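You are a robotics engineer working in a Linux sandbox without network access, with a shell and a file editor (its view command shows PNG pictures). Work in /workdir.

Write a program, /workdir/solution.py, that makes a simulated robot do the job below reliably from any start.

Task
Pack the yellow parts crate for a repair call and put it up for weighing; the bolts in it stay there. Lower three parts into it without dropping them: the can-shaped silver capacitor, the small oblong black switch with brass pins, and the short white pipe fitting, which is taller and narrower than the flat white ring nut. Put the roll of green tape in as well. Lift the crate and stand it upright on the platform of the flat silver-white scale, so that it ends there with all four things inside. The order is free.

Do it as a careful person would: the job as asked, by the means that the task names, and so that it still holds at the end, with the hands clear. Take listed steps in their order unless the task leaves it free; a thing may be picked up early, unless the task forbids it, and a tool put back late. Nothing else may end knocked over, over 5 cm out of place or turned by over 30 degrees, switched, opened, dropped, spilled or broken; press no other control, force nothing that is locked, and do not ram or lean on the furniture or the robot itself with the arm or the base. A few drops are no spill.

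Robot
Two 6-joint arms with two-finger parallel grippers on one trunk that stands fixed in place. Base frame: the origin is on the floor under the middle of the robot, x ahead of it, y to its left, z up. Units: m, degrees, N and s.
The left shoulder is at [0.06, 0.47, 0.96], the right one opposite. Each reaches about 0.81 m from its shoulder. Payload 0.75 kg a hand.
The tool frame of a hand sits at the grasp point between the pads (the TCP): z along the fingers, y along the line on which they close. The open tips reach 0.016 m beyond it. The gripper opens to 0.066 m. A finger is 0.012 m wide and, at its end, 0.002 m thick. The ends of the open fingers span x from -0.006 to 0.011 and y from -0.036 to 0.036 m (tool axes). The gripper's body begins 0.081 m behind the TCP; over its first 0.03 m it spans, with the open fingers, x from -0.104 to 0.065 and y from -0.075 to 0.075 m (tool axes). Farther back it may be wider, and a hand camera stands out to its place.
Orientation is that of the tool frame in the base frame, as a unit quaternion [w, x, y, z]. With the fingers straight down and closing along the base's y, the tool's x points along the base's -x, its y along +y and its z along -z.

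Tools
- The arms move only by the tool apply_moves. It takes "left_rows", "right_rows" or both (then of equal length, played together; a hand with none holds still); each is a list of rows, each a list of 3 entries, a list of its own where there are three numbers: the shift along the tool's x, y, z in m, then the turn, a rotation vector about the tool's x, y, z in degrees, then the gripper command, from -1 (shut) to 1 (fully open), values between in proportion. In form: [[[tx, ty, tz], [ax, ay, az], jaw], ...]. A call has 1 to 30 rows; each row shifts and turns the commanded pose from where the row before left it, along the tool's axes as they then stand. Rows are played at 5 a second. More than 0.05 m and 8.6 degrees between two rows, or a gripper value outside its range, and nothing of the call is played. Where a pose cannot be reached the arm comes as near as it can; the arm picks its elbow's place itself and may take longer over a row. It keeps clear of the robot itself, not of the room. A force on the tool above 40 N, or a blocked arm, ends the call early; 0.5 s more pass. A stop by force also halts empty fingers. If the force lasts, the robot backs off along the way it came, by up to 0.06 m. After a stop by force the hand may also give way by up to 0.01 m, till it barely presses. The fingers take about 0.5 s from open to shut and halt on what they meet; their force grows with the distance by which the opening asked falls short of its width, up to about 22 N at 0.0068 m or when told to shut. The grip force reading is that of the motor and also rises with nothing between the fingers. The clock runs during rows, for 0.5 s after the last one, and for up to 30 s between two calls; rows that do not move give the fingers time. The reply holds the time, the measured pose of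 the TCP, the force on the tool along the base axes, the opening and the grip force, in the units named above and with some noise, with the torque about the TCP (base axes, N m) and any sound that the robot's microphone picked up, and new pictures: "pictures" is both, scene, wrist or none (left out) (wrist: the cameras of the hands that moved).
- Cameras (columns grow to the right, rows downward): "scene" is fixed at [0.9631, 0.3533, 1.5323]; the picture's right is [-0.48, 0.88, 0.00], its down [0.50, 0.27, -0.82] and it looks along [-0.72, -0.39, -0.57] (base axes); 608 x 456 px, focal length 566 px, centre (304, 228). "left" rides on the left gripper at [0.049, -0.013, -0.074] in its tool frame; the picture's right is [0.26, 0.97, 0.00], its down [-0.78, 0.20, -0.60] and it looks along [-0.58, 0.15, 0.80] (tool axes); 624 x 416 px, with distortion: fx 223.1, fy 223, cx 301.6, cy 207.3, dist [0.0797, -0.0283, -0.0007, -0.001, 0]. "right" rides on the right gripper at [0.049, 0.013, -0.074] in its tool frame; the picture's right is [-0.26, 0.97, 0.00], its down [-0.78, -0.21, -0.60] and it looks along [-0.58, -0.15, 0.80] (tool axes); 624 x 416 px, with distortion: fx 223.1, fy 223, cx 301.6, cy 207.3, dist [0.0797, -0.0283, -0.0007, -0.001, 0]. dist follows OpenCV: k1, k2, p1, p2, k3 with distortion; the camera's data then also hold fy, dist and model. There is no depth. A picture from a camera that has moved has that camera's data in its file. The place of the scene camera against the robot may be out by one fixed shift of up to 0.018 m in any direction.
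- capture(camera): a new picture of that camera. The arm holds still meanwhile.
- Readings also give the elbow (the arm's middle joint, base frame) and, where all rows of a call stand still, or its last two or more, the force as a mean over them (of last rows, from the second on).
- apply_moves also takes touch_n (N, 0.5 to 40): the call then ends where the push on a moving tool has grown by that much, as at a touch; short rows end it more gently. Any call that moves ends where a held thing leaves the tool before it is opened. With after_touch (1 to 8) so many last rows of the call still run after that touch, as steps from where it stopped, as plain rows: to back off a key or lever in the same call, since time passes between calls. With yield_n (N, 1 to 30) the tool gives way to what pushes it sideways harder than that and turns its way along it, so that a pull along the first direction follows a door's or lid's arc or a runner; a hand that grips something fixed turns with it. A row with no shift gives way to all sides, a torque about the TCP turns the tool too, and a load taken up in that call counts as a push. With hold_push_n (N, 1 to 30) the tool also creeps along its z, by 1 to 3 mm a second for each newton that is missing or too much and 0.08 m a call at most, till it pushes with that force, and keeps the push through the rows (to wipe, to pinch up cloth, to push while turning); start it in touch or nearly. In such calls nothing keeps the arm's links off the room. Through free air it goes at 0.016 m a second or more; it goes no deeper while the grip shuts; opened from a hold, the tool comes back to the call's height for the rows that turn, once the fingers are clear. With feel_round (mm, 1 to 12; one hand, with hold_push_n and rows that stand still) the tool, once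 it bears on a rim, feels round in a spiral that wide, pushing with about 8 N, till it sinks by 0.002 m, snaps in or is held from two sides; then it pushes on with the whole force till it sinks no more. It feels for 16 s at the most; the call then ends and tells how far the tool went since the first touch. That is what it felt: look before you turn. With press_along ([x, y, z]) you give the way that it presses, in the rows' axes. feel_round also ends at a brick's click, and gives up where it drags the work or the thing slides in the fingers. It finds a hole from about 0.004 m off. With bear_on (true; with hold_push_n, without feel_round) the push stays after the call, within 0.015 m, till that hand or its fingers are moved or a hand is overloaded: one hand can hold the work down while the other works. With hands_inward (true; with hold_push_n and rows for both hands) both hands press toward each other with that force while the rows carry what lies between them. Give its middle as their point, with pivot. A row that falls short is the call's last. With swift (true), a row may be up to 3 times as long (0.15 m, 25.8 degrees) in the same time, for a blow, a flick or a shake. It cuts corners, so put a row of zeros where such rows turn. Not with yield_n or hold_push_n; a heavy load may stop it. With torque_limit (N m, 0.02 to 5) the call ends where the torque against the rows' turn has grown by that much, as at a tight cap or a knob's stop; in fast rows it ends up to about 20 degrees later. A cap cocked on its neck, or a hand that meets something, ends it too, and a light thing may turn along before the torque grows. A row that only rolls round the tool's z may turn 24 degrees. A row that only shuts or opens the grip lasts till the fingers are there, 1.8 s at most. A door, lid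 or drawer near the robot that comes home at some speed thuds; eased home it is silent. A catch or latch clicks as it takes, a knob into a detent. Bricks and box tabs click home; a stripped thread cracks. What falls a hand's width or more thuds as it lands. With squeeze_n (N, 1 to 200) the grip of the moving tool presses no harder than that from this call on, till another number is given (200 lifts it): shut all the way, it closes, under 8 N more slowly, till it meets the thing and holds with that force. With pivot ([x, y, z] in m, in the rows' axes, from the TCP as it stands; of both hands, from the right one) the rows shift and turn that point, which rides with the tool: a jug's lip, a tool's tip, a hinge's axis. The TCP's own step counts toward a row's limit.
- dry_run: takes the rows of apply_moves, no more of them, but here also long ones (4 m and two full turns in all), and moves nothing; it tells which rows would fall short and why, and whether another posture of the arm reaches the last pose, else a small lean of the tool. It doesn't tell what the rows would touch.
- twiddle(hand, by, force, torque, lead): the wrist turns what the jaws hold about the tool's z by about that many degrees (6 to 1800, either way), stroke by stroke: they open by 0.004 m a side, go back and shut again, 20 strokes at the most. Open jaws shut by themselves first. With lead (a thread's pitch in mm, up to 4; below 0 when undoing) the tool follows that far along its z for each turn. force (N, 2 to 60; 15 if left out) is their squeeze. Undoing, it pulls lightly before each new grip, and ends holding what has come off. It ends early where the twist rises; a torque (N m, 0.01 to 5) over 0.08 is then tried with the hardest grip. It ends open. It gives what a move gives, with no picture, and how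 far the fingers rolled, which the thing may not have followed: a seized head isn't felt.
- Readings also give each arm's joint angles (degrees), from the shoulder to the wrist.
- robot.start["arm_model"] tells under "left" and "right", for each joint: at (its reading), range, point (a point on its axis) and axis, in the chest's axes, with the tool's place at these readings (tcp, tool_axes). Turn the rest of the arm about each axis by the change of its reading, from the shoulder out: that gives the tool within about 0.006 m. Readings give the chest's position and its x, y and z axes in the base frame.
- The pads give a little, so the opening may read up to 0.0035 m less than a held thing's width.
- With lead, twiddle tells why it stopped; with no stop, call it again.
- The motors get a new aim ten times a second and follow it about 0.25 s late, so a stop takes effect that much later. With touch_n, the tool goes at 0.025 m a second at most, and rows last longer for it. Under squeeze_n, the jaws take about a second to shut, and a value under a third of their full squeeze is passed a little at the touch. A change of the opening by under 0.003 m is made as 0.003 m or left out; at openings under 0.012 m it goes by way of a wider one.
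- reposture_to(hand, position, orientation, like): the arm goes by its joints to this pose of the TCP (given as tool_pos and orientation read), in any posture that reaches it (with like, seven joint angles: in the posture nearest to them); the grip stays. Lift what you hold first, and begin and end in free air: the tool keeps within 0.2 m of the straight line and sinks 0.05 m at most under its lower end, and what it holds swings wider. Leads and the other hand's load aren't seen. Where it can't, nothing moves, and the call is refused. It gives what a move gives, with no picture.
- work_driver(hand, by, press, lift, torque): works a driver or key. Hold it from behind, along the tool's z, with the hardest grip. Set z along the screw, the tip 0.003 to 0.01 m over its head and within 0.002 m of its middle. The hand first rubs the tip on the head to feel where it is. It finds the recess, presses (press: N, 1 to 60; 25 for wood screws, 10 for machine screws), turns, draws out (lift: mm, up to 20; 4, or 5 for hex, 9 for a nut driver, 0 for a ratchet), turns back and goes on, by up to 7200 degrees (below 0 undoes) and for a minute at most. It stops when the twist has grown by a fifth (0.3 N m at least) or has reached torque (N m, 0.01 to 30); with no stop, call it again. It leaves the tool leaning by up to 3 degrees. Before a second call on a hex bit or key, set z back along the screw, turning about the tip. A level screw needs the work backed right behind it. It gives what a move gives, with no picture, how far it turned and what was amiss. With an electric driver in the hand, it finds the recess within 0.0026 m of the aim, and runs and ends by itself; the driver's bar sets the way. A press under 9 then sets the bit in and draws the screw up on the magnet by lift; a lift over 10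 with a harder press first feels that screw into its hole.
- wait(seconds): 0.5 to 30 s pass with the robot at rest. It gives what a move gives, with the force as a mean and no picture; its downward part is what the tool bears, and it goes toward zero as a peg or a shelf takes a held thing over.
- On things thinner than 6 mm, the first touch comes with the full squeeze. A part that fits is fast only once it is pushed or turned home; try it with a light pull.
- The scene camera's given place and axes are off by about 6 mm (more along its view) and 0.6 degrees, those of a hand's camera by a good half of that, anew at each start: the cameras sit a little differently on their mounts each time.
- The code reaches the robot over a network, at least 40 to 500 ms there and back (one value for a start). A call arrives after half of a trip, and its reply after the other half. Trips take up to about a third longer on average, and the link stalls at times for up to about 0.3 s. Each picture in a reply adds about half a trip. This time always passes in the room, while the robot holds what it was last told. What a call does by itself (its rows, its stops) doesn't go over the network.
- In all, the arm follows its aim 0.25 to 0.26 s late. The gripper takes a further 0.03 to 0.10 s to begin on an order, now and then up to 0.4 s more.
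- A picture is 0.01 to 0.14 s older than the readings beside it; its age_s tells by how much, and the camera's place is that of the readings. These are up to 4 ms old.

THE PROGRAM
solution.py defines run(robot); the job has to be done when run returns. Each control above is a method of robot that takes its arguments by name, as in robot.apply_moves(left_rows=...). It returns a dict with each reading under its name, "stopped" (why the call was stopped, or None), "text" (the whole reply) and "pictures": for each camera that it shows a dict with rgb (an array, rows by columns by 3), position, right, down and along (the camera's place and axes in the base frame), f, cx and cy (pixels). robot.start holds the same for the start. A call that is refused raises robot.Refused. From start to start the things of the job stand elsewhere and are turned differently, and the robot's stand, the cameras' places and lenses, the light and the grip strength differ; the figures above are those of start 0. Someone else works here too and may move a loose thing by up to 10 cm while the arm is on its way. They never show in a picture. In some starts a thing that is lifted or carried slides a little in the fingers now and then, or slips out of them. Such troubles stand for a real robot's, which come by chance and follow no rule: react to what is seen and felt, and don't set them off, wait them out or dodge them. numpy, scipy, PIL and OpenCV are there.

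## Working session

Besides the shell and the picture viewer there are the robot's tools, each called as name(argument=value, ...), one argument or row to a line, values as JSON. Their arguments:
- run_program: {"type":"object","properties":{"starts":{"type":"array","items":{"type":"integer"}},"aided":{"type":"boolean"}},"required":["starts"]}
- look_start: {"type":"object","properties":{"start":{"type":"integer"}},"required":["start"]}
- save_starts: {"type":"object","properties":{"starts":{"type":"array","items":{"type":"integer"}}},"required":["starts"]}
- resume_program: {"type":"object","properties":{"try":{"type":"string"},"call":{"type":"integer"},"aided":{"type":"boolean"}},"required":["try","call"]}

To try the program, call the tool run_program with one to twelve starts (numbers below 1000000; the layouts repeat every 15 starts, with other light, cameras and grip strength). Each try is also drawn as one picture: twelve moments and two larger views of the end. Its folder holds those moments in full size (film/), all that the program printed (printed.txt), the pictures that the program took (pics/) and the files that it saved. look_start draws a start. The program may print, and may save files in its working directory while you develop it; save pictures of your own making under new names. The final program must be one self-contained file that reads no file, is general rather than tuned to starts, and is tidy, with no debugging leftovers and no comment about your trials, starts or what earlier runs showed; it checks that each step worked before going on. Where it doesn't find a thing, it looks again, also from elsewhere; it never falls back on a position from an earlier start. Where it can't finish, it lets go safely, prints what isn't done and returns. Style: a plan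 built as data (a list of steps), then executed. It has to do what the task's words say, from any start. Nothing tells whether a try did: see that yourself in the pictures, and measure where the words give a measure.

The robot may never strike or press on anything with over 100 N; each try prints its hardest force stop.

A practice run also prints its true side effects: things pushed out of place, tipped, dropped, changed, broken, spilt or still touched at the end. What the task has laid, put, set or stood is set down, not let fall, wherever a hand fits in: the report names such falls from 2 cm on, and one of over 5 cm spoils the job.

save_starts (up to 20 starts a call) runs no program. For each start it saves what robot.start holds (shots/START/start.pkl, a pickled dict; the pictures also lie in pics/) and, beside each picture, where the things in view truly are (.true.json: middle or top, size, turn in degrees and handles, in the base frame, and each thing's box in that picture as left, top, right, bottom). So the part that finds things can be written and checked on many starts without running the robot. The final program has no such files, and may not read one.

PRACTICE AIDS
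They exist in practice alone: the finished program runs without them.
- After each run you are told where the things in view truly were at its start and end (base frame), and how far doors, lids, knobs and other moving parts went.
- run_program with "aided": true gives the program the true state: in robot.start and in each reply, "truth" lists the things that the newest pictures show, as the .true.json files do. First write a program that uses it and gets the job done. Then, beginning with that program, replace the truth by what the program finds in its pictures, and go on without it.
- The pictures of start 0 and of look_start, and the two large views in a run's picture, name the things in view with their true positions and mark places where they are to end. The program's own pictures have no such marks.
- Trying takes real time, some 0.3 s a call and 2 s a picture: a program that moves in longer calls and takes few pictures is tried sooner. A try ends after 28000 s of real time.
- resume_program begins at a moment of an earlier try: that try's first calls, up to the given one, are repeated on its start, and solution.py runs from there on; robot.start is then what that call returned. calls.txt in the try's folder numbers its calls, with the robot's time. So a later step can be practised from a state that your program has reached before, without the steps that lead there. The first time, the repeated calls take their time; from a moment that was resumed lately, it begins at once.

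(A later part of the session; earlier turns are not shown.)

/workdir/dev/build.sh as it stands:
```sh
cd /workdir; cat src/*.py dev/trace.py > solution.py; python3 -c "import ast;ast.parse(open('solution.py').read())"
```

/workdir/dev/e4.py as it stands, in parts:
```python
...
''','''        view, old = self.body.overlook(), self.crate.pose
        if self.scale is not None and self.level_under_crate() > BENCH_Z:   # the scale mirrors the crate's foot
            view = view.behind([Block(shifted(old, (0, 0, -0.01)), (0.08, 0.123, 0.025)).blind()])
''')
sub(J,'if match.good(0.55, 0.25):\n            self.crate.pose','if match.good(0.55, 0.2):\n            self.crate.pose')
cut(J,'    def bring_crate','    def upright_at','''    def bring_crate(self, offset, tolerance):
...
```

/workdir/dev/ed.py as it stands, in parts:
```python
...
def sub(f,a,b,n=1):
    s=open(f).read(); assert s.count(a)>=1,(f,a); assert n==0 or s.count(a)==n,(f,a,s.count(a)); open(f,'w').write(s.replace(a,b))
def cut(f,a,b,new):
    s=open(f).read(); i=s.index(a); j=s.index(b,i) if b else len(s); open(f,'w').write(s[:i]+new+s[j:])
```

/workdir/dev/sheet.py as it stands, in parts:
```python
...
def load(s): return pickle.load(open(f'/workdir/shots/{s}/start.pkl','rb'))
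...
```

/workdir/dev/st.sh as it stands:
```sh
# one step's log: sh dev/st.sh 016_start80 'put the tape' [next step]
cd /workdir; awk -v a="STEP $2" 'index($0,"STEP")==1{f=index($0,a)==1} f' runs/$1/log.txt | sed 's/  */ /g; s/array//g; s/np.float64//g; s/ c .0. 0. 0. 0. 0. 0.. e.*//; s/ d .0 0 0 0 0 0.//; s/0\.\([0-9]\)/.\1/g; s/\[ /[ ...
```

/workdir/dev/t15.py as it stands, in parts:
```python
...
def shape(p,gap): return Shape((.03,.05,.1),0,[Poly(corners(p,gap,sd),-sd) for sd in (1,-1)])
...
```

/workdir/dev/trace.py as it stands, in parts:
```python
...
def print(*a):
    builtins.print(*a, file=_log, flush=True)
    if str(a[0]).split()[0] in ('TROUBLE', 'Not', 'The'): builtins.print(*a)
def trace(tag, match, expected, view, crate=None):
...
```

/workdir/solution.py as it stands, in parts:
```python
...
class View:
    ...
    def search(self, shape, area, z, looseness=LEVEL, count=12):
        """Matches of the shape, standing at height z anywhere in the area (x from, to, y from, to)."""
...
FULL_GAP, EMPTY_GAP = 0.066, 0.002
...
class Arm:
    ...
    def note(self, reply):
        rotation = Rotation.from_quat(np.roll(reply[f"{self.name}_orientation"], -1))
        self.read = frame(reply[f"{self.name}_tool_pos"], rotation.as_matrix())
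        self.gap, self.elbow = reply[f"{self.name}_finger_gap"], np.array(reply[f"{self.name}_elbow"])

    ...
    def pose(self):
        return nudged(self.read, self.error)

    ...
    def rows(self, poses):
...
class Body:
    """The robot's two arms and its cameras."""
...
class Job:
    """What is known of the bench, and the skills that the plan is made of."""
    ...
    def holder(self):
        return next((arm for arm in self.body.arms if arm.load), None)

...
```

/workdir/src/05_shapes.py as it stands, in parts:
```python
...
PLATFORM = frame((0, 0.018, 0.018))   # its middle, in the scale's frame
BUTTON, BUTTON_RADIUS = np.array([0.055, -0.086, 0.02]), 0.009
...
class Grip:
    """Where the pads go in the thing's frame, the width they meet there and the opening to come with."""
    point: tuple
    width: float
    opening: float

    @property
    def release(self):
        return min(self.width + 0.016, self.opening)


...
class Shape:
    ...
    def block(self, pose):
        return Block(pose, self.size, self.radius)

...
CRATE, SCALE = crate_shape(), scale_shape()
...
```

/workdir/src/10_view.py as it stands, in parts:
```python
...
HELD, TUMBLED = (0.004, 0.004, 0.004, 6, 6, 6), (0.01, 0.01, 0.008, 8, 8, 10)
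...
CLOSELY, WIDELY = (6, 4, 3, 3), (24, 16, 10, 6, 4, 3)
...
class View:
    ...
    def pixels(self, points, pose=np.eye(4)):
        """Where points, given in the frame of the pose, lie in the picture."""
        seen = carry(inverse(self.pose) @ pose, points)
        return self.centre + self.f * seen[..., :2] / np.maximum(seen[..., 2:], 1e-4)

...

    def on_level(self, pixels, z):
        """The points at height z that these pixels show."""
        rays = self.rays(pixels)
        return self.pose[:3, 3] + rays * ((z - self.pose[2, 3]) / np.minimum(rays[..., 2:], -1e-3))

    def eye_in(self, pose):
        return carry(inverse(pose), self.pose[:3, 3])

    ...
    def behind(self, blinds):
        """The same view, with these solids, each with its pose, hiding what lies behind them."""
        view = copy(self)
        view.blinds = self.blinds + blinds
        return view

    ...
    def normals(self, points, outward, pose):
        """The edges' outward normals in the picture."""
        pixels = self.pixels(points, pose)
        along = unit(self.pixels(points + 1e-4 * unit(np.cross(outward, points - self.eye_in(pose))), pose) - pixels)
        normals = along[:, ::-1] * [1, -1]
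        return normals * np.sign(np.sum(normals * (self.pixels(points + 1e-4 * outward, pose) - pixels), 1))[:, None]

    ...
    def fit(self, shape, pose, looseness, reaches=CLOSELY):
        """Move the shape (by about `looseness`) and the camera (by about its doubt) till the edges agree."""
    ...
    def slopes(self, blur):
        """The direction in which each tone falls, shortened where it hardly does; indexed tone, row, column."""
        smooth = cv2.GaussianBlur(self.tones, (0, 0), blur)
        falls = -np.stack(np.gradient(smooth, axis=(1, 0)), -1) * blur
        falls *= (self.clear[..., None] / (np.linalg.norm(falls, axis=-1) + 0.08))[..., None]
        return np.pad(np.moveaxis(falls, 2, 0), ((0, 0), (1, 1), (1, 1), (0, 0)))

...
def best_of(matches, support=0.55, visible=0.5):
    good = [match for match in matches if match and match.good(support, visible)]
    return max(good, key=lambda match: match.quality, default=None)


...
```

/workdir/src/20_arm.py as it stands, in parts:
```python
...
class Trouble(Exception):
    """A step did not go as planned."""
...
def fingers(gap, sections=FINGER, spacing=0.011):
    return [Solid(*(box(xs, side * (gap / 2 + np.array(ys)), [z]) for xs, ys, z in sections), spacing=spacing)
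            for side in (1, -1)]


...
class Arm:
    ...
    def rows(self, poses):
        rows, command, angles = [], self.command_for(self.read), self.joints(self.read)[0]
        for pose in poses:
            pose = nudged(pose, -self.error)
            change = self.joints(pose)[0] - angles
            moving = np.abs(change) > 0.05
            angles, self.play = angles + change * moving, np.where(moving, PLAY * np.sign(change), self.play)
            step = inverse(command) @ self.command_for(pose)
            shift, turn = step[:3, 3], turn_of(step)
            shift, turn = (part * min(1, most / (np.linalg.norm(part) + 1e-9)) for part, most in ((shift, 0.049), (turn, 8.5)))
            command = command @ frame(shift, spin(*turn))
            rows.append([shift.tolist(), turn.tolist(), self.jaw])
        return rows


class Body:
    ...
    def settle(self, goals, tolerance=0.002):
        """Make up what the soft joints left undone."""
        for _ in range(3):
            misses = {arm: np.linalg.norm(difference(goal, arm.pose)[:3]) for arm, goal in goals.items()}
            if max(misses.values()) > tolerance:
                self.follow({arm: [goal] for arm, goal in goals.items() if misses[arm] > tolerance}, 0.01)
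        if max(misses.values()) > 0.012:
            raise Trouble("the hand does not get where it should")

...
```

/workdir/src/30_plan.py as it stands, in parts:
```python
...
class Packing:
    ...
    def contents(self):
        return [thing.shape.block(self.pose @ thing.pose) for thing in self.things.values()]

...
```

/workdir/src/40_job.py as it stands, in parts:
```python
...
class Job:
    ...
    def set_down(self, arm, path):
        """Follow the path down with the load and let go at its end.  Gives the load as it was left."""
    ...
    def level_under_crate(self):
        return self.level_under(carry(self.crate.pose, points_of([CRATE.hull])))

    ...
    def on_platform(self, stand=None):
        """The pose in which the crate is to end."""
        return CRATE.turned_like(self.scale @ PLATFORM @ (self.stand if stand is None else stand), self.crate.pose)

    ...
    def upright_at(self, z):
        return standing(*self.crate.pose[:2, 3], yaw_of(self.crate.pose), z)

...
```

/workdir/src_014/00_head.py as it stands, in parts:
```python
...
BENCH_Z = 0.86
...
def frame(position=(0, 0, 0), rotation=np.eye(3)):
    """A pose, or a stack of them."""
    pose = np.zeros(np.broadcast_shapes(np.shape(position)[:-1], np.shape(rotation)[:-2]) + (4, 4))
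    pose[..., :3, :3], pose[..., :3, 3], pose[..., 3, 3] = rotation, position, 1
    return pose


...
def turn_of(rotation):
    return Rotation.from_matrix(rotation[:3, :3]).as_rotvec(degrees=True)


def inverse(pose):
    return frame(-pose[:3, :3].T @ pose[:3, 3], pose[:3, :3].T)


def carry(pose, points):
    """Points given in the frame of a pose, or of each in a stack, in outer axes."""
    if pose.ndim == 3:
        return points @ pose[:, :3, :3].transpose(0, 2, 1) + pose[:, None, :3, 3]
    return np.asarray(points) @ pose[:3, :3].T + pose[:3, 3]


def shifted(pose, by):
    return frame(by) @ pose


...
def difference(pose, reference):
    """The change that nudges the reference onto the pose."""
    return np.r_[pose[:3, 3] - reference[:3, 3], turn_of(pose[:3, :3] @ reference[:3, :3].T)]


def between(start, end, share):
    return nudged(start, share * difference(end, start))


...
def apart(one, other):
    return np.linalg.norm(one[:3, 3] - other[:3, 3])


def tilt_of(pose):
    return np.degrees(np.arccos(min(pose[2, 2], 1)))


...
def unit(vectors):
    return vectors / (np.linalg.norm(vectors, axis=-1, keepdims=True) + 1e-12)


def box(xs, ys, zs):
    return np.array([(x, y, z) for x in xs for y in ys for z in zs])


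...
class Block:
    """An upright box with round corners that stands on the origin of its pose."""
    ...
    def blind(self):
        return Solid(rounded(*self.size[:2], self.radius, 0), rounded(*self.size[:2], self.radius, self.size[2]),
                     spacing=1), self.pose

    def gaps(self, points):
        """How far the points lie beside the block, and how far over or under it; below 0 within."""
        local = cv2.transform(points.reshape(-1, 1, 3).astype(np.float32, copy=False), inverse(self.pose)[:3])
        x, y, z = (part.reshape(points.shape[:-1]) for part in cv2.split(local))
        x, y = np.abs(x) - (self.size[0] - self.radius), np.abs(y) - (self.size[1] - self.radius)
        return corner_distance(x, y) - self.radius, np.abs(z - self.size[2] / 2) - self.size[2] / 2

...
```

```bash
cd /workdir; sed -n 250,500p src/40_job.py
```

```text
        if not best:
            raise Trouble(f"no hand gets at the {name}")
        print('grasp', name, best[0].name, round(least, 1))
        return best

    def aim(self, arm, name, load):
        """Line the hand up with the thing by its own camera.  Gives the tool pose of the grasp."""
        for _ in range(3):
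            view, seen = self.look(arm), self.loose[name]
            view = self.screened(view)
            match = (best_match(view, [seen.shape], around(seen.pose, 0.02), [seen.pose[2, 3]], 0.45)
                     or view.fit(seen.shape, seen.pose, RESTING, WIDELY[2:]))
            trace('aim', match, seen.pose, view)
            if not (match.good(0.35, 0.4) or match.support > 0.45 and match.visible > 0.4):
                break
            view.correct(match.correction)
            self.loose[name] = replace(match, pose=match.shape.turned_like(match.pose, seen.pose))
            grasp = self.loose[name].pose @ inverse(load.pose)
            if apart(grasp @ STAND_OFF, arm.pose) < 0.014:
                return grasp
            self.body.follow({arm: [grasp @ STAND_OFF]}, 0.014)
        raise Trouble(f"the {name} is not where it was")

    def pick(self, name, place):
        arm, grip, load = self.choose_grasp(name, place)
        path = self.descent(arm, self.loose[name].pose @ inverse(load.pose) @ STAND_OFF, hand_points(grip.opening))
        arm.opening, arm.release = grip.opening, grip.release
        self.travel(arm, path[0])
        self.body.follow({arm: path}, 0.02)
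        grasp = self.aim(arm, name, load)
        self.body.follow({arm: [between(grasp @ STAND_OFF, grasp, 0.3), grasp]}, 0.01)
        self.body.settle({arm: grasp})
        self.body.grip([arm], 0)
        print('gap', name, arm.gap, (1000 * difference(arm.pose, grasp)[:3]).round(1))
        if not 0.4 * grip.width < arm.gap < grip.width + 0.008:
            raise Trouble(f"the fingers missed the {name}")
        self.taken = name, self.loose.pop(name).pose
        arm.load = replace(load, pose=inverse(arm.pose) @ self.taken[1])
        self.rise(arm)

    def way_to_place(self, arm, place):
        """The way down to the best place for the arm's load, in the crate's frame."""
        goal, cost = self.crate.place_for(arm, arm.load, arm.release, place)
        print('put', round(cost, 1), (1000 * (inverse(self.crate.pose) @ goal @ arm.load.pose)[:3, 3]).round())
        if cost > 1.5 * HOPELESS:
            raise Trouble("there is no room in the crate")
        return inverse(self.crate.pose) @ self.descent(arm, goal, arm.points())

    def set_down(self, arm, path):
        """Follow the path down with the load and let go at its end.  Gives the load as it was left."""
        self.body.follow({arm: path}, 0.01)
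        miss = difference(arm.pose, path[-1])
        print('down', (1000 * miss[:3]).round(1))
        if np.linalg.norm(miss[:3]) > 0.003:
            self.body.follow({arm: path[-1:]}, 0.01)
        if apart(arm.pose, path[-1]) > 0.016:
            raise Trouble("something is in the way")
        left, arm.load = replace(arm.load, pose=arm.pose @ arm.load.pose), None
        self.body.grip([arm], arm.release)
        return left

    def put(self, arm, name, place):
        for _ in range(4):
            path, planned = self.way_to_place(arm, place), arm.load
            self.travel(arm, self.crate.pose @ path[0])
            if self.watch_crate() > 0.012:
                continue
            self.sight_crate(arm)
            if planned.shape.shift_between(planned.pose, arm.load.pose) < 0.007:
                before, now = (carry(path[-1] @ load.pose, load.shape.hull.corners)[:, 2].min() for load in (planned, arm.load))
                self.loose[name] = self.set_down(arm, shifted(self.crate.pose @ path, (0, 0, max(before - now, 0))))
                self.let_go.add(name)
                self.rise(arm)
                return
        raise Trouble("things keep shifting")

    def holder(self):
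        return next((arm for arm in self.body.arms if arm.load), None)

    def pack(self, name, place):
        """Lower the thing into the crate, near the place (ahead of its middle and to the left) if that can be."""
        if not self.holder():
            self.locate(name)
            if name in self.crate.things:
                return
            self.pick(name, place)
        self.put(self.holder(), name, place)
        self.locate(name)
        if name not in self.crate.things:
            raise Trouble(f"the {name} has not stayed in the crate")

    # ----- Weighing -----

    def level_under_crate(self):
        return self.level_under(carry(self.crate.pose, points_of([CRATE.hull])))

    def watch_scale(self):
        """Follow the scale with the scene camera, as long as the crate does not cover it."""
        if self.level_under_crate() == BENCH_Z:
            view = self.screened(self.body.overlook())
            match = view.fit(SCALE, self.scale, RESTING, WIDELY[1:])
            if match.support < 0.55:
                match = best_of(view.search(SCALE, around(self.scale, 0.13), BENCH_Z), 0.75) or match
            trace('scale', match, self.scale, view)
            if match.support > 0.55 and match.visible > 0.25:
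                self.scale = match.pose

    def on_platform(self, stand=None):
        """The pose in which the crate is to end."""
        return CRATE.turned_like(self.scale @ PLATFORM @ (self.stand if stand is None else stand), self.crate.pose)

    def choose_pinches(self):
        """The crate's stand, as central as the reach allows, and the tool pose for each hand."""
        options, blocks = [], [*self.things(), self.crate.divide()]
        for stand in STANDS:
            poses, costs = zip(*(pinch_for(arm, self.crate, self.on_platform(stand), blocks) for arm in self.body.arms))
            options.append((max(costs) + 300 * np.linalg.norm(stand[:3, 3]), stand, poses))
        cost, stand, poses = min(options, key=lambda option: option[0])
        print('pinch', round(cost, 1), stand[:2, 3], [((inverse(self.crate.pose) @ grasp)[1, 3].round(3), round(tilt_of(grasp @ frame(rotation=POINTING_DOWN)))) for grasp in poses])
        if cost > 2 * HOPELESS:
            raise Trouble("the hands do not get at the crate")
        return stand, poses

    def take_crate(self):
        """Pinch the crate's near wall with both hands."""
        self.stand, pinches = self.choose_pinches()
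        paths = {}
        for arm, pinch in zip(self.body.arms, pinches):
            path = self.descent(arm, pinch, hand_points(PINCH_OPENING), [self.crate.divide()])
            paths[arm] = inverse(self.crate.pose) @ path
            arm.opening = arm.release = PINCH_OPENING
            self.cross(arm, path[0])
        self.expect_crate()
        for arm in self.body.arms:
            self.sight_crate(arm)
        for arm, path in paths.items():
            self.body.follow({arm: self.crate.pose @ path}, 0.01)
        self.body.settle({arm: self.crate.pose @ path[-1] for arm, path in paths.items()})
        self.expect_crate()
        self.carrying = True
        self.body.grip(self.body.arms, 0)
        print('gaps', [arm.gap for arm in self.body.arms])
        self.expect_wall()

    def expect_crate(self):
        if self.watch_crate() > 0.012:
            raise Trouble("the crate has been moved")

    def expect_wall(self):
        if not all(0.001 < arm.gap < 0.008 for arm in self.body.arms):
            raise Trouble("a hand does not have the crate's wall")

    def shift_crate(self, goal):
        """Move both hands as if the crate between them went to the goal."""
        start = self.crate.pose
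        holds = {arm: inverse(start) @ arm.pose for arm in self.body.arms}
        try:
            self.body.follow({arm: [between(start, goal, k / 4) @ hold for k in (1, 2, 3, 4)]
                              for arm, hold in holds.items()}, 0.008)
        finally:
            self.crate.pose = between(*(arm.pose @ inverse(hold) for arm, hold in holds.items()), 0.5)
        print('hands', [(difference(arm.pose, goal @ hold) * [1e3, 1e3, 1e3, 1, 1, 1]).round(1) for arm, hold in holds.items()], [arm.gap for arm in holds])

    def bring_crate(self, offset, tolerance):
        """Carry the crate till the scene camera sees it at this offset from its place on the platform."""
        for slack in (1, 1.5, 2, 2.5):
            self.shift_crate(shifted(self.on_platform(), offset))
            self.expect_wall()
            self.watch_crate(SWAYING)
            self.watch_scale()
            off = difference(self.crate.pose, shifted(self.on_platform(), offset))
            print('crate off', (off * [1e3, 1e3, 1e3, 1, 1, 1]).round(1))
            if tilt_of(self.crate.pose) > 20:
                break
            if np.all(np.abs(off) < slack * np.array(tolerance)):
                return
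        raise Trouble("the crate does not follow the hands")

    def upright_at(self, z):
        return standing(*self.crate.pose[:2, 3], yaw_of(self.crate.pose), z)

    def leave_crate(self):
        """Lower the crate onto what is under it and let go."""
        try:
            self.shift_crate(self.upright_at(self.level_under_crate() - 0.004))
        finally:
            self.carrying = False
            self.body.grip(self.body.arms, PINCH_OPENING)
        self.watch_crate(SWAYING)
        for arm in self.body.arms:
            self.rise(arm, [self.crate.divide()])

    def crate_in_place(self):
        """Look whether the crate stands upright on the platform, off the button."""
        self.park()
        self.crate.pose = self.upright_at(self.level_under(self.crate.pose[:3, 3]))
        self.watch_crate()
        upright = self.crate.pose
        self.watch_crate(SWAYING)
        if tilt_of(self.crate.pose) < 4:
            self.crate.pose = upright
        self.watch_scale()
        seen = inverse(self.scale) @ self.crate.pose
        print('in place?', (difference(seen, PLATFORM) * [1e3, 1e3, 1e3, 1, 1, 1]).round(1), (1000 * (CRATE.block(seen).gaps(BUTTON)[0] - BUTTON_RADIUS)).round(1))
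        return tilt_of(seen) < 4 and apart(seen, PLATFORM) < 0.04 and CRATE.block(seen).gaps(BUTTON)[0] > BUTTON_RADIUS

    def weigh(self):
        """Stand the crate on the scale's platform.  It comes in from the side that has no button."""
        if self.crate_in_place():
            return
        self.take_crate()
        self.shift_crate(self.upright_at(self.on_platform()[2, 3] + HOVER))
        ahead = self.scale[:3, 0]
        before = ahead * (ahead @ difference(self.crate.pose, self.on_platform())[:3])
        self.bring_crate(before + (0, 0, HOVER), (0.012, 0.012, 0.006, 2.5, 2.5, 4))
        self.bring_crate((0, 0, HOVER), (0.003, 0.004, 0.008, 4, 4, 1.5))
        self.leave_crate()
        if not self.crate_in_place():
            raise Trouble("the crate does not stand where it should")

    # ----- When something has gone wrong -----

    def recover(self):
        """Get the hands clear.  The crate is set down; a part that is still held stays in the hand."""
        self.body.pause()
        if self.carrying:
            self.leave_crate()
        for arm in self.body.arms:
            if arm.load and arm.gap < EMPTY_GAP:
                fallen = arm.pose @ arm.load.pose
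                self.loose[self.taken[0]], arm.load = replace(arm.load, pose=standing(*fallen[:2, 3])), None
            if not arm.load and arm.opening == 0:
                self.body.grip([arm], arm.release)
            self.rise(arm)
        self.park()
        if self.crate.pose is not None:
            self.watch_crate()

    def put_back(self):
        """Set a part that is still held down where it was taken from."""
        arm = self.holder()
        if arm:
            name, pose = self.taken
            path = self.descent(arm, pose @ inverse(arm.load.pose), arm.points())
            self.travel(arm, path[0])
            self.loose[name] = self.set_down(arm, path)
            self.rise(arm)
```

```bash
cd /workdir; cp -r src src_016; cd dev; cat ed.py; cat sm.sh; python3 - <<'E'
from ed import *
sub(J, """        if self.scale is not None and self.level_under_crate() > BENCH_Z:   # the scale mirrors the crate's foot
            view = view.behind([Block(shifted(old, (0, 0, -0.01)), (0.08, 0.123, 0.025)).blind()])
""", """        if self.scale is not None and self.level_under_crate() > BENCH_Z:
            foot = Block(shifted(old, (0, 0, -0.01)), (0.08, 0.123, 0.025))   # its outline is unsure in the scale's glare
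            view = view.behind([foot.blind()])
""")
E
cd ..; sh dev/build.sh; ls runs | tail -12; sh dev/st.sh 016_start80 stand | tail -40
```

```text
H,S,V,A,P,J,R=('/workdir/src/'+n+'.py' for n in ('00_head','05_shapes','10_view','20_arm','30_plan','40_job','90_run'))
def sub(f,a,b,n=1):
    s=open(f).read(); assert s.count(a)>=1,(f,a); assert n==0 or s.count(a)==n,(f,a,s.count(a)); open(f,'w').write(s.replace(a,b))
def cut(f,a,b,new):
    s=open(f).read(); i=s.index(a); j=s.index(b,i) if b else len(s); open(f,'w').write(s[:i]+new+s[j:])
# summary of runs: sh dev/sm.sh 016
cd /workdir
for r in runs/$1_*; do echo ${r#runs/} $(grep -E "^(put|noted)" $r/log.txt | sed 's/  */ /g; s/noted //; s/\[ /[/' | awk '/^put/{printf "%s %s %s %s > ", $2,$3,$4,$5; next} {printf "%s %s/%s | ", substr($1,1,3),$2,$3}') carry $(grep -c "^crate off" $r/log.txt) $(grep "^in place" $r/log.txt | tail -1 | sed 's/in place?//; s/  */ /g'); done
015_start68
015_start72
016_start64
016_start66
016_start69
016_start70
016_start71
016_start73
016_start74
016_start76
016_start80
016_start95
STEP stand the crate on the scale
 42 watch .98/.83/1 [.369 -.104 .86 ] 0
 43 watch .99/.83/1 [.369 -.104 .86 ] -1 d [0 1 0 0 0 0]
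 44 scale .99/1.00/1 [.549 -.109 .86 ] 0
in place? [-179.4 -13.7 -18. 0. 0. -.2] 15.7
pinch 9.1 [0. .03] [((.058), 35), ((-.058), 35)]
 45 watch 1.00/.84/1 [.369 -.105 .86 ] -1
 46 crate .75/.38/1 [.369 -.105 .86 ] -1 c [-3.8 -.3 -4. -.7 -1.3 -.9] e [2.7 -5.5 -5.1 3.6 -1.5 -.2]
 47 crate .79/.49/1 [.369 -.105 .86 ] -1 c [-2.9 1.7 -4.1 -.4 -.5 -.2] e [-.9 -2.2 -.9 -1.1 -1.2 -1.7]
 48 watch 1.00/.75/1 [.369 -.105 .86 ] -1
gaps [.0028, .0028]
hands [([-.8, -.1, -4.3, .3, .6, .6]), ([-.6, -.4, -4.3, -.3, .4, -.8])] [.0026, .0026]
hands [([-1.1, .1, -0. , .3, .7, -.1]), ([-1.5, .2, .4, -.4, .8, .2])] [.0026, .0026]
 49 watch 1.00/.77/1 [.363 -.063 .904] -1 d [-2 -3 0 -1 2 0]
 50 scale .96/1.00/1 [.549 -.109 .86 ] 0
crate off [-4.8 -3. -1.1 -.9 2.5 -.4]
hands [([-.7, .6, -.2, -0. , 0. , -.2]), ([-.5, .4, .3, -.1, 0. , -.1])] [.0026, .0026]
 51 watch .99/.77/1 [.367 -.059 .905] 0 d [0 1 0 0 1 0]
 52 scale .98/1.00/1 [.549 -.109 .86 ] 0
crate off [-1.1 1.1 -.2 .1 .6 .1]
hands [([2.5, -1.1, 1.8, -0. , -.3, -.1]), ([3.1, -2.2, .1, .4, -.1, -.2])] [.0026, .0026]
 53 watch .95/.50/1 [.55 -.067 .907] 1 d [-2 -5 1 2 1 1]
crate off [.9 -6.3 2. 2.4 1.1 1.1]
hands [([.4, .2, -3. , .4, .4, .2]), ([-.7, -.1, -3. , -.5, .6, .2])] [.0026, .0026]
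 54 watch .99/.51/1 [.546 -.061 .901] 0 d [-2 0 0 2 1 0]
crate off [-3.1 .1 -4. 2.2 1.6 .7]
hands [([3. , 2. , 14.2, -1.2, -.6, .7]), ([3.3, .7, 1.1, 1.1, -.9, -.5])] [.0028, .0028]
 55 watch 1.00/.52/1 [.55 -.062 .888] 0 d [0 -2 0 -1 0 0]
 56 watch 1.00/.78/1 [.55 -.053 .878] 0 d [0 9 0 0 0 0]
 57 watch 1.00/.77/1 [.55 -.052 .878] 0 d [0 1 0 2 0 0]
in place? [1.3 38.3 0. 0. 0. .6] 16.4
The packed crate stands on the scale.
```

```bash
cd /workdir; cat > dev/final.sh <<'E'
# the program without its instrumentation
cd /workdir
cat src/*.py | grep -vE "^\s*trace\(" | grep -vE "^\s*print\('" | sed 's/print(f"TROUBLE /print(f"/' > ${1:-solution.py}
python3 -c "import ast;ast.parse(open('${1:-solution.py}').read())"
E
sh dev/final.sh dev/final_preview.py; awk 'length>120{print FILENAME": "FNR": "length": "$0}' dev/final_preview.py; wc dev/final_preview.py
python3 - <<'E'
import ast,re,collections
s=open('/workdir/dev/final_preview.py').read(); t=ast.parse(s)
names=collections.Counter(re.findall(r'[A-Za-z_]\w*',s))
for n in ast.walk(t):
    if isinstance(n,(ast.FunctionDef,ast.ClassDef)) and names[n.name]<2: print('unused def',n.name)
    if isinstance(n,ast.Name) and isinstance(n.ctx,ast.Store) and names[n.id]<2: print('unused name',n.id,n.lineno)
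    if isinstance(n,ast.Attribute) and isinstance(n.ctx,ast.Store) and names[n.attr]<2: print('unused attr',n.attr,n.lineno)
for f in ast.walk(t):
    if isinstance(f,ast.FunctionDef):
        st={n.id for n in ast.walk(f) if isinstance(n,ast.Name) and isinstance(n.ctx,ast.Store)}|{a.arg for a in f.args.args}
        ld={n.id for n in ast.walk(f) if isinstance(n,ast.Name) and isinstance(n.ctx,ast.Load)}
        u=st-ld-{'_','self'}
        if u: print(f.name,u)
E
```

```text
dev/final_preview.py: 488: 123:         return cv2.resize(hit.reshape(coarse.shape[:2]).astype(np.uint8), (width, height), interpolation=cv2.INTER_NEAREST)
dev/final_preview.py: 625: 123:         along = np.einsum("spi,pi->sp", slopes[tones, pixels[..., 1], pixels[..., 0]], self.normals(points, outward, pose))
dev/final_preview.py: 652: 121: HAND_BODY = [box((-0.02, 0.005), (-0.075, 0.075), (-0.081, -0.105)), box((0.005, 0.03), (-0.075, 0.075), (-0.081, -0.1)),
dev/final_preview.py: 769: 127:             shift, turn = (part * min(1, most / (np.linalg.norm(part) + 1e-9)) for part, most in ((shift, 0.049), (turn, 8.5)))
dev/final_preview.py: 976: 122:         return best_of(matches + [view.fit(match.shape, match.pose, TUMBLED, WIDELY[1:]) for match in matches], 0.4, 0.35)
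dev/final_preview.py: 1075: 123:         return [thing.shape.block(thing.pose) for name, thing in self.loose.items() if name != but] + self.crate.contents()
dev/final_preview.py: 1137: 122:             foot = Block(shifted(old, (0, 0, -0.01)), (0.08, 0.123, 0.025))   # its outline is unsure in the scale's glare
dev/final_preview.py: 1340: 128:                 before, now = (carry(path[-1] @ load.pose, load.shape.hull.corners)[:, 2].min() for load in (planned, arm.load))
 1566  8704 76420 dev/final_preview.py
unused def __post_init__
unused def on_level
```

```bash
cd /workdir; ls runs/016_start80 | grep -vE "^(t|v)[0-9]{3}" ; head -5 runs/016_start80/calls.txt | cut -c1-300; grep -il -E "slip|slid|left the tool|thud" runs/*/calls.txt runs/*/printed.txt runs/*/log.txt 2>/dev/null | head; grep -h TROUBLE runs/01[2-6]*/log.txt | sort | uniq -c; grep -h " held " runs/01[4-6]*/log.txt | awk -F' d \\[' 'NF>1{split($2,a,"]"); n=split(a[1],b," "); m=0; for(i=1;i<=3;i++){v=b[i]<0?-b[i]:b[i]; if(v>m)m=v}; r=0; for(i=4;i<=6;i++){v=b[i]<0?-b[i]:b[i]; if(v>r)r=v}; print m, r}' | sort -n | uniq -c | tail -20
```

```text
calls.txt
film
film.png
log.txt
pics
printed.txt
solution.py
1 1.6 s apply_moves
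2 4.2 s apply_moves
3 4.3 s capture
4 17.3 s apply_moves
5 17.4 s capture
runs/002_start0/printed.txt
runs/010_start5/printed.txt
runs/010_start5/log.txt
      3 TROUBLE put the capacitor into the crate: the capacitor is not where it was
      2 TROUBLE put the capacitor into the crate: the crate is not where it was
      7 TROUBLE put the fitting into the crate: the fitting is not to be seen
      1 TROUBLE put the fitting into the crate: the fitting is not to be seen in the crate
      1 TROUBLE put the fitting into the crate: the fitting is not where it was
      2 TROUBLE put the switch into the crate: stopped in row 2 (left hand): the force on the tool passed its limit at 40 N (the readings are from after the stop); the commanded pose is now the measured one
      2 TROUBLE put the switch into the crate: stopped in row 3 (left hand): the force on the tool passed its limit at 40 N (the readings are from after the stop); the commanded pose is now the measured one
      1 TROUBLE put the switch into the crate: stopped in row 3 (left hand): the force on the tool passed its limit at 42 N (the readings are from after the stop); the commanded pose is now the measured one
      3 TROUBLE put the switch into the crate: the crate is not where it was
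      2 TROUBLE put the switch into the crate: the switch is not to be seen
      1 TROUBLE put the switch into the crate: the switch is not to be seen in the crate
      4 TROUBLE put the switch into the crate: the switch is not where it was
      3 TROUBLE put the tape into the crate: the crate is not where it was
      2 TROUBLE put the tape into the crate: the fingers missed the tape
      3 TROUBLE put the tape into the crate: the tape is not to be seen
      1 TROUBLE put the tape into the crate: the tape is not to be seen in the crate
      2 TROUBLE put the tape into the crate: the tape is not where it was
      2 TROUBLE put the tape into the crate: things keep shifting
      1 TROUBLE stand the crate on the scale: a hand does not have the crate's wall
      3 TROUBLE stand the crate on the scale: the crate does not follow the hands
      2 TROUBLE stand the crate on the scale: the crate does not stand where it should
      2 TROUBLE stand the crate on the scale: the crate is not where it was
      2 1 3
      1 1 4
      4 2 0
     15 2 1
     13 2 2
      5 2 3
      6 2 4
      1 2 5
      2 3 1
      7 3 2
      4 3 3
      1 3 4
      5 4 1
      1 4 10
      3 4 2
      1 4 4
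      2 5 1
      3 5 2
      1 5 8
      1 9 2
```

```bash
cd /workdir; grep -i -E "slip|slid|left the tool|thud" runs/002_start0/printed.txt runs/010_start5/log.txt | cut -c1-400; cat runs/016_start80/printed.txt | tail -30 | cut -c1-300
```

```text
runs/002_start0/printed.txt:{'stopped': None, 'text': 'every row is in reach', 'every row is in reach': '', 'truth': [{'name': 'run capacitor', 'centre': [0.375, 0.168, 0.909], 'size': [0.039, 0.039, 0.099], 'yaw': -57.0, 'tilt': 0, 'foot_top_z': [0.86, 0.959]}, {'name': 'parts bin', 'centre': [0.37, 0.0, 0.922], 'size': [0.15, 0.235, 0.125], 'yaw': 0.0, 'tilt': 0, 'foot_top_z': [0.86, 0.985], 'ha
runs/010_start5/log.txt:TROUBLE put the capacitor into the crate: stopped in row 3 (left hand): the held thing left the tool; the commanded pose is now the measured one
The packed crate stands on the scale.
```

```bash
cd /workdir; grep -n -B14 -A16 "held thing left" runs/010_start5/log.txt | cut -c1-200
```

```text
80- 43 held 0.71/0.49/1 [ 0.356 -0.144  1.032] 20 d [ 0  2 -2  2 -2  0] c [0. 0. 0. 0. 0. 0.] e [-2.8  1.4 -1.  -0.8 -0.6 -0.5]
81- 44 crate 1.00/0.32/1 [ 0.366 -0.1    0.86 ] 0 d [1 1 0 0 0 0] c [-0.2 -0.2 -0.5  0.2 -0.6  0. ] e [-2.8  1.4 -1.  -0.8 -0.6 -0.5]
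82-put 13.2 [-11. -45.  32.]
83- 45 held 0.66/0.48/1 [ 0.356 -0.146  1.037] 2 d [-1 -1  0 -1  1  0] c [0. 0. 0. 0. 0. 0.] e [-3.   1.2 -1.5 -0.7 -1.3 -0.5]
84- 46 crate 0.96/0.39/1 [ 0.366 -0.101  0.86 ] 0 d [0 0 0 0 0 0] c [ 0.1  0.  -0.1  0.1 -0.  -0. ] e [-3.   1.2 -1.5 -0.7 -1.3 -0.5]
85-down [-2.   1.2  1.5]
86- 47 crate 0.89/0.40/1 [ 0.366 -0.102  0.86 ] 1 d [ 0 -1  0  0  0  0] c [ 0.   0.3  0.6 -0.4 -0.3 -0. ] e [-2.9  1.2 -1.5 -0.6 -1.3 -0.5]
87- 48 inside 0.67/1.00/1 [ 0.355 -0.146  0.872] 2 d [ 2  0 -1 -3 -8  0] c [-0.2 -0.   0.2  0.   0.1 -0. ] e [-2.9  1.5 -0.9 -1.  -1.6 -0.5]
88-noted fitting True [0.034 0.034 0.042] [-0.011 -0.044  0.012]
89-STEP put the capacitor into the crate
90- 49 capacitor 0.71/1.00/1 [0.406 0.043 0.86 ] 35 d [ -8 -23   0   0   0  17] c [-0.  -0.  -2.4 -0.3 -0.5 -0. ] e [ 1.3  0.9 -9.1  4.8 -1.1  0.4]
91-grasp capacitor left 41.5
92- 50 aim 0.78/1.00/1 [0.409 0.053 0.86 ] 36 d [ 4 11  0  0  0  2] c [ 0.   0.1  1.7  0.4 -0.2 -0. ] e [  1.3   0.9 -11.4   4.5  -1.6   0.4]
93-gap capacitor 0.0336 [-0.2 -1.3 -1.3]
94:TROUBLE put the capacitor into the crate: stopped in row 3 (left hand): the held thing left the tool; the commanded pose is now the measured one
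95- 51 capacitor 0.74/1.00/1 [0.401 0.035 0.86 ] 41 d [ -8 -17   0   0   0  41] c [ 0.  -0.  -3.2 -0.3  0.2  0. ] e [ 1.3  0.9 -9.7  4.9 -1.8  0.4]
96-grasp capacitor left 43.6
97- 52 aim 0.66/1.00/1 [0.404 0.047 0.86 ] 36 d [ 3 11  0  0  0 -4] c [ 0.   0.   0.8 -0.1  0.1 -0. ] e [  1.4   0.9 -12.9   4.6  -1.6   0.4]
98-gap capacitor 0.0 [ 3.2  0.8 -0.2]
99-TROUBLE put the capacitor into the crate: the fingers missed the capacitor
100- 53 capacitor 0.67/0.69/1 [0.4   0.025 0.86 ] 39 d [ -4 -22   0   0   0  -1] c [ 0.  -0.  -0.5 -0.   0.1 -0. ] e [  1.4   0.9 -12.1   4.4  -1.5   0.4]
101-grasp capacitor left 54.6
102- 54 aim none
103-TROUBLE put the capacitor into the crate: the capacitor is not where it was
104- 55 capacitor 0.62/0.66/1 [0.4   0.024 0.86 ] 40 d [0 0 0 0 0 1] c [ 0.   0.  -0.6 -0.2  0.2  0. ] e [  1.4   0.9 -12.6   4.4  -1.4   0.4]
105-grasp capacitor left 51.0
106- 56 aim none
107-TROUBLE put the capacitor into the crate: the capacitor is not where it was
108-STEP stand the crate on the scale
109- 57 crate 0.93/1.00/1 [ 0.365 -0.113  0.861] -2 d [ -1 -11   1   1   0  -2] c [0. 0. 0. 0. 0. 0.] e [ -8.9 -15.3 -10.4  -0.6  -0.2   0.5]
110- 58 scale 0.99/1.00/1 [ 0.543 -0.099  0.86 ] 0 d [0 0 0 0 0 0] c [0. 0. 0. 0. 0. 0.] e [ -8.9 -15.3 -10.4  -0.6  -0.2   0.5]
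```

```bash
cd /workdir/dev; grep -n "on_level" *.py | head -3; python3 - <<'E'
from ed import *
cut(V, '''    def on_level(self, pixels, z):''', '''    def eye_in(self, pose):''', '')
sub(V, '''        return cv2.resize(hit.reshape(coarse.shape[:2]).astype(np.uint8), (width, height), interpolation=cv2.INTER_NEAREST)
''', '''        hit = hit.reshape(coarse.shape[:2]).astype(np.uint8)
        return cv2.resize(hit, (width, height), interpolation=cv2.INTER_NEAREST)
''')
sub(V, '''        along = np.einsum("spi,pi->sp", slopes[tones, pixels[..., 1], pixels[..., 0]], self.normals(points, outward, pose))
''', '''        along = np.sum(slopes[tones, pixels[..., 1], pixels[..., 0]] * self.normals(points, outward, pose), -1)
''')
sub(V, '''        along = np.sum(slopes[tones, pixels[..., 1], pixels[..., 0]] * self.normals(points, outward, pose), -1)
''', '''        falls = slopes[tones, pixels[..., 1], pixels[..., 0]]
        along = np.einsum("spi,pi->sp", falls, self.normals(points, outward, pose))
''')
sub(A, '''HAND_BODY = [box((-0.02, 0.005), (-0.075, 0.075), (-0.081, -0.105)), box((0.005, 0.03), (-0.075, 0.075), (-0.081, -0.1)),
             box((0.03, 0.067), (-0.028, 0.028), (-0.073, -0.1)), box((-0.04, 0.04), (-0.04, 0.04), (-0.135, -0.23)),
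''', '''HAND_BODY = [box((-0.02, 0.005), (-0.075, 0.075), (-0.081, -0.105)),
             box((0.005, 0.03), (-0.075, 0.075), (-0.081, -0.1)),
             box((0.03, 0.067), (-0.028, 0.028), (-0.073, -0.1)),
             box((-0.04, 0.04), (-0.04, 0.04), (-0.135, -0.23)),
''')
sub(A, '''            shift, turn = step[:3, 3], turn_of(step)
            shift, turn = (part * min(1, most / (np.linalg.norm(part) + 1e-9)) for part, most in ((shift, 0.049), (turn, 8.5)))
''', '''            shift, turn = capped(step[:3, 3], 0.049), capped(turn_of(step), 8.5)
''')
sub(H, '''def box(xs, ys, zs):''', '''def capped(vector, most):
    return unit(vector) * min(np.linalg.norm(vector), most)


def box(xs, ys, zs):''')
sub(P, '''        return best_of(matches + [view.fit(match.shape, match.pose, TUMBLED, WIDELY[1:]) for match in matches], 0.4, 0.35)
''', '''        matches += [view.fit(match.shape, match.pose, TUMBLED, WIDELY[1:]) for match in matches]
        return best_of(matches, 0.4, 0.35)
''')
sub(J, '''        return [thing.shape.block(thing.pose) for name, thing in self.loose.items() if name != but] + self.crate.contents()
''', '''        loose = [thing.shape.block(thing.pose) for name, thing in self.loose.items() if name != but]
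        return loose + self.crate.contents()
''')
sub(J, '''            foot = Block(shifted(old, (0, 0, -0.01)), (0.08, 0.123, 0.025))   # its outline is unsure in the scale's glare
            view = view.behind([foot.blind()])
''', '''            foot = Block(shifted(old, (0, 0, -0.01)), (0.08, 0.123, 0.025))
            view = view.behind([foot.blind()])   # its outline is unsure against the scale's glare
''')
sub(J, '''                before, now = (carry(path[-1] @ load.pose, load.shape.hull.corners)[:, 2].min() for load in (planned, arm.load))
                self.loose[name] = self.set_down(arm, shifted(self.crate.pose @ path, (0, 0, max(before - now, 0))))
''', '''                sunk = max(planned.lowest(path[-1]) - arm.load.lowest(path[-1]), 0)
                self.loose[name] = self.set_down(arm, shifted(self.crate.pose @ path, (0, 0, sunk)))
''')
sub(V, '''    @property
    def quality(self):''', '''    def lowest(self, holder):
        """The height of the shape's lowest point, if its pose is given in the holder's frame."""
        return carry(holder @ self.pose, self.shape.hull.corners)[:, 2].min()

    @property
    def quality(self):''')
sub(J, '''        miss = difference(arm.pose, path[-1])
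        print('down', (1000 * miss[:3]).round(1))
        if np.linalg.norm(miss[:3]) > 0.003:
''', '''        print('down', (1000 * difference(arm.pose, path[-1])[:3]).round(1))
        if apart(arm.pose, path[-1]) > 0.003:
''')
sub(A, '''            misses = {arm: np.linalg.norm(difference(goal, arm.pose)[:3]) for arm, goal in goals.items()}
''', '''            misses = {arm: apart(goal, arm.pose) for arm, goal in goals.items()}
''')
sub(J, "apart(seen, PLATFORM) < 0.04 and", "apart(seen, PLATFORM) < 0.045 and")
sub(J, '''        return tilt_of(seen) < 4 and apart(seen, PLATFORM) < 0.045 and CRATE.block(seen).gaps(BUTTON)[0] > BUTTON_RADIUS
''', '''        off_button = CRATE.block(seen).gaps(BUTTON)[0] > BUTTON_RADIUS
        return tilt_of(seen) < 4 and apart(seen, PLATFORM) < 0.045 and off_button
''')

# the crate is borne only by hands that still have its wall
sub(J, '''    def expect_wall(self):
        if not all(0.001 < arm.gap < 0.008 for arm in self.body.arms):
            raise Trouble("a hand does not have the crate's wall")

    def shift_crate(self, goal):
        """Move both hands as if the crate between them went to the goal."""
        start = self.crate.pose
        holds = {arm: inverse(start) @ arm.pose for arm in self.body.arms}
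''', '''    def bearers(self):
        """The arms that have the crate's wall between their fingers."""
        return [arm for arm in self.body.arms if not arm.load and 0.001 < arm.gap < 0.008]

    def expect_wall(self):
        if self.bearers() != self.body.arms:
            raise Trouble("a hand does not have the crate's wall")

    def shift_crate(self, goal):
        """Move the hands that bear the crate so that it goes to the goal."""
        start = self.crate.pose
        holds = {arm: inverse(start) @ arm.pose for arm in self.bearers()}
''')
sub(J, '''            self.crate.pose = between(*(arm.pose @ inverse(hold) for arm, hold in holds.items()), 0.5)
''', '''            poses = [arm.pose @ inverse(hold) for arm, hold in holds.items()]
            self.crate.pose = between(poses[0], poses[-1], 0.5)
''')
sub(J, '''        for slack in (1, 1.5, 2, 2.5):
            self.shift_crate(shifted(self.on_platform(), offset))
            self.expect_wall()
''', '''        for slack in (1, 1.5, 2, 2.5):
            self.expect_wall()
            self.shift_crate(shifted(self.on_platform(), offset))
''')
sub(J, '''        try:
            self.shift_crate(self.upright_at(self.level_under_crate() - 0.004))
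        finally:
''', '''        try:
            if self.bearers():
                self.shift_crate(self.upright_at(self.level_under_crate() - 0.004))
        finally:
''')
E
cd ..; sh dev/final.sh dev/final_preview.py; awk 'length>120{print FILENAME": "FNR": "length": "$0}' dev/final_preview.py; grep -h "^gaps\|^hands" runs/01[56]*/log.txt | grep -oE "\[0?\.[0-9]+, 0?\.[0-9]+\]$" | tr -d '[],' | tr ' ' '\n' | sort | uniq -c; grep -h "^gap " runs/01*/log.txt | awk '{print $2,$3}' | sort | uniq -c | head -70 | column -c 200
```

```text
final_preview.py:474:    def on_level(self, pixels, z):
      2 0.0
      8 0.0025
     43 0.0026
    148 0.0027
     35 0.0028
     24 0.0029
      6 0.003
     10 0.0031
      6 0.0032
      3 0.0035
      1 0.0038bash: column: command not found
```

```bash
cd /workdir; cat > dev/fault.py <<'E'


import os, re
_m = re.search(r'start(\d+)', os.getcwd())
FAULTS = FAULT_TABLE
_fault = {'todo': None}
_Job_init = Job.__init__
def _init(self, robot):
    _Job_init(self, robot)
    key = int(_m.group(1)) if _m else zlib.crc32(robot.start['pictures']['scene']['rgb'].tobytes())
    _fault.update(todo=FAULTS[key % len(FAULTS)], job=self, calls=0)
    builtins.print('cwd', os.getcwd(), 'fault', _fault['todo'])
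Job.__init__ = _init
_play = Body.play
def _faulty(self, rows):
    job, todo = _fault['job'], _fault['todo']
    if todo:
        what, call, share = todo[:3]
        holding = job.carrying and job.body.arms[0].gap < 0.008 if what == 'crate' else job.holder() in rows and job.taken[0] == what
        if holding and len(next(iter(rows.values()))) > 1:
            _fault['calls'] += 1
            if _fault['calls'] == call:
                _fault['todo'] = None
                k = max(1, int(share * len(next(iter(rows.values())))))
                _play(self, {arm: r[:k] for arm, r in rows.items()})
                arms = [job.body.arms[i] for i in todo[3]] if what == 'crate' else [job.holder()]
                for jaw in (None, -1):
                    reply = self.robot.apply_moves(**{f'{arm.name}_rows': [[[0, 0, 0], [0, 0, 0], jaw or min(1, 2 * (arm.gap + 0.02) / FULL_GAP - 1)]] * 2 for arm in arms}, pictures='none')
                for arm in self.arms: arm.note(reply)
                print('TROUBLE injected', todo, [arm.pose[:3, 3].round(3) for arm in arms], [arm.gap for arm in arms])
                raise Trouble('the held thing left the tool')
    _play(self, rows)
Body.play = _faulty
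E
cat > dev/buildf.sh <<'E'
cd /workdir; cat src/*.py dev/trace.py > solution.py; sed "s/FAULT_TABLE/$1/" dev/fault.py >> solution.py; python3 -c "import ast;ast.parse(open('solution.py').read())"
E
sh dev/buildf.sh "[('capacitor',1,0.35),('capacitor',2,0.1),('tape',2,0.1),('fitting',2,0.1),('switch',2,0.1),('crate',2,0.5,[0]),('crate',3,0.5,[0,1]),('fitting',2,1.0)]"; tail -32 solution.py | head -8
```

```text
import os, re
_m = re.search(r'start(\d+)', os.getcwd())
FAULTS = [('capacitor',1,0.35),('capacitor',2,0.1),('tape',2,0.1),('fitting',2,0.1),('switch',2,0.1),('crate',2,0.5,[0]),('crate',3,0.5,[0,1]),('fitting',2,1.0)]
_fault = {'todo': None}
_Job_init = Job.__init__
def _init(self, robot):
    _Job_init(self, robot)
```

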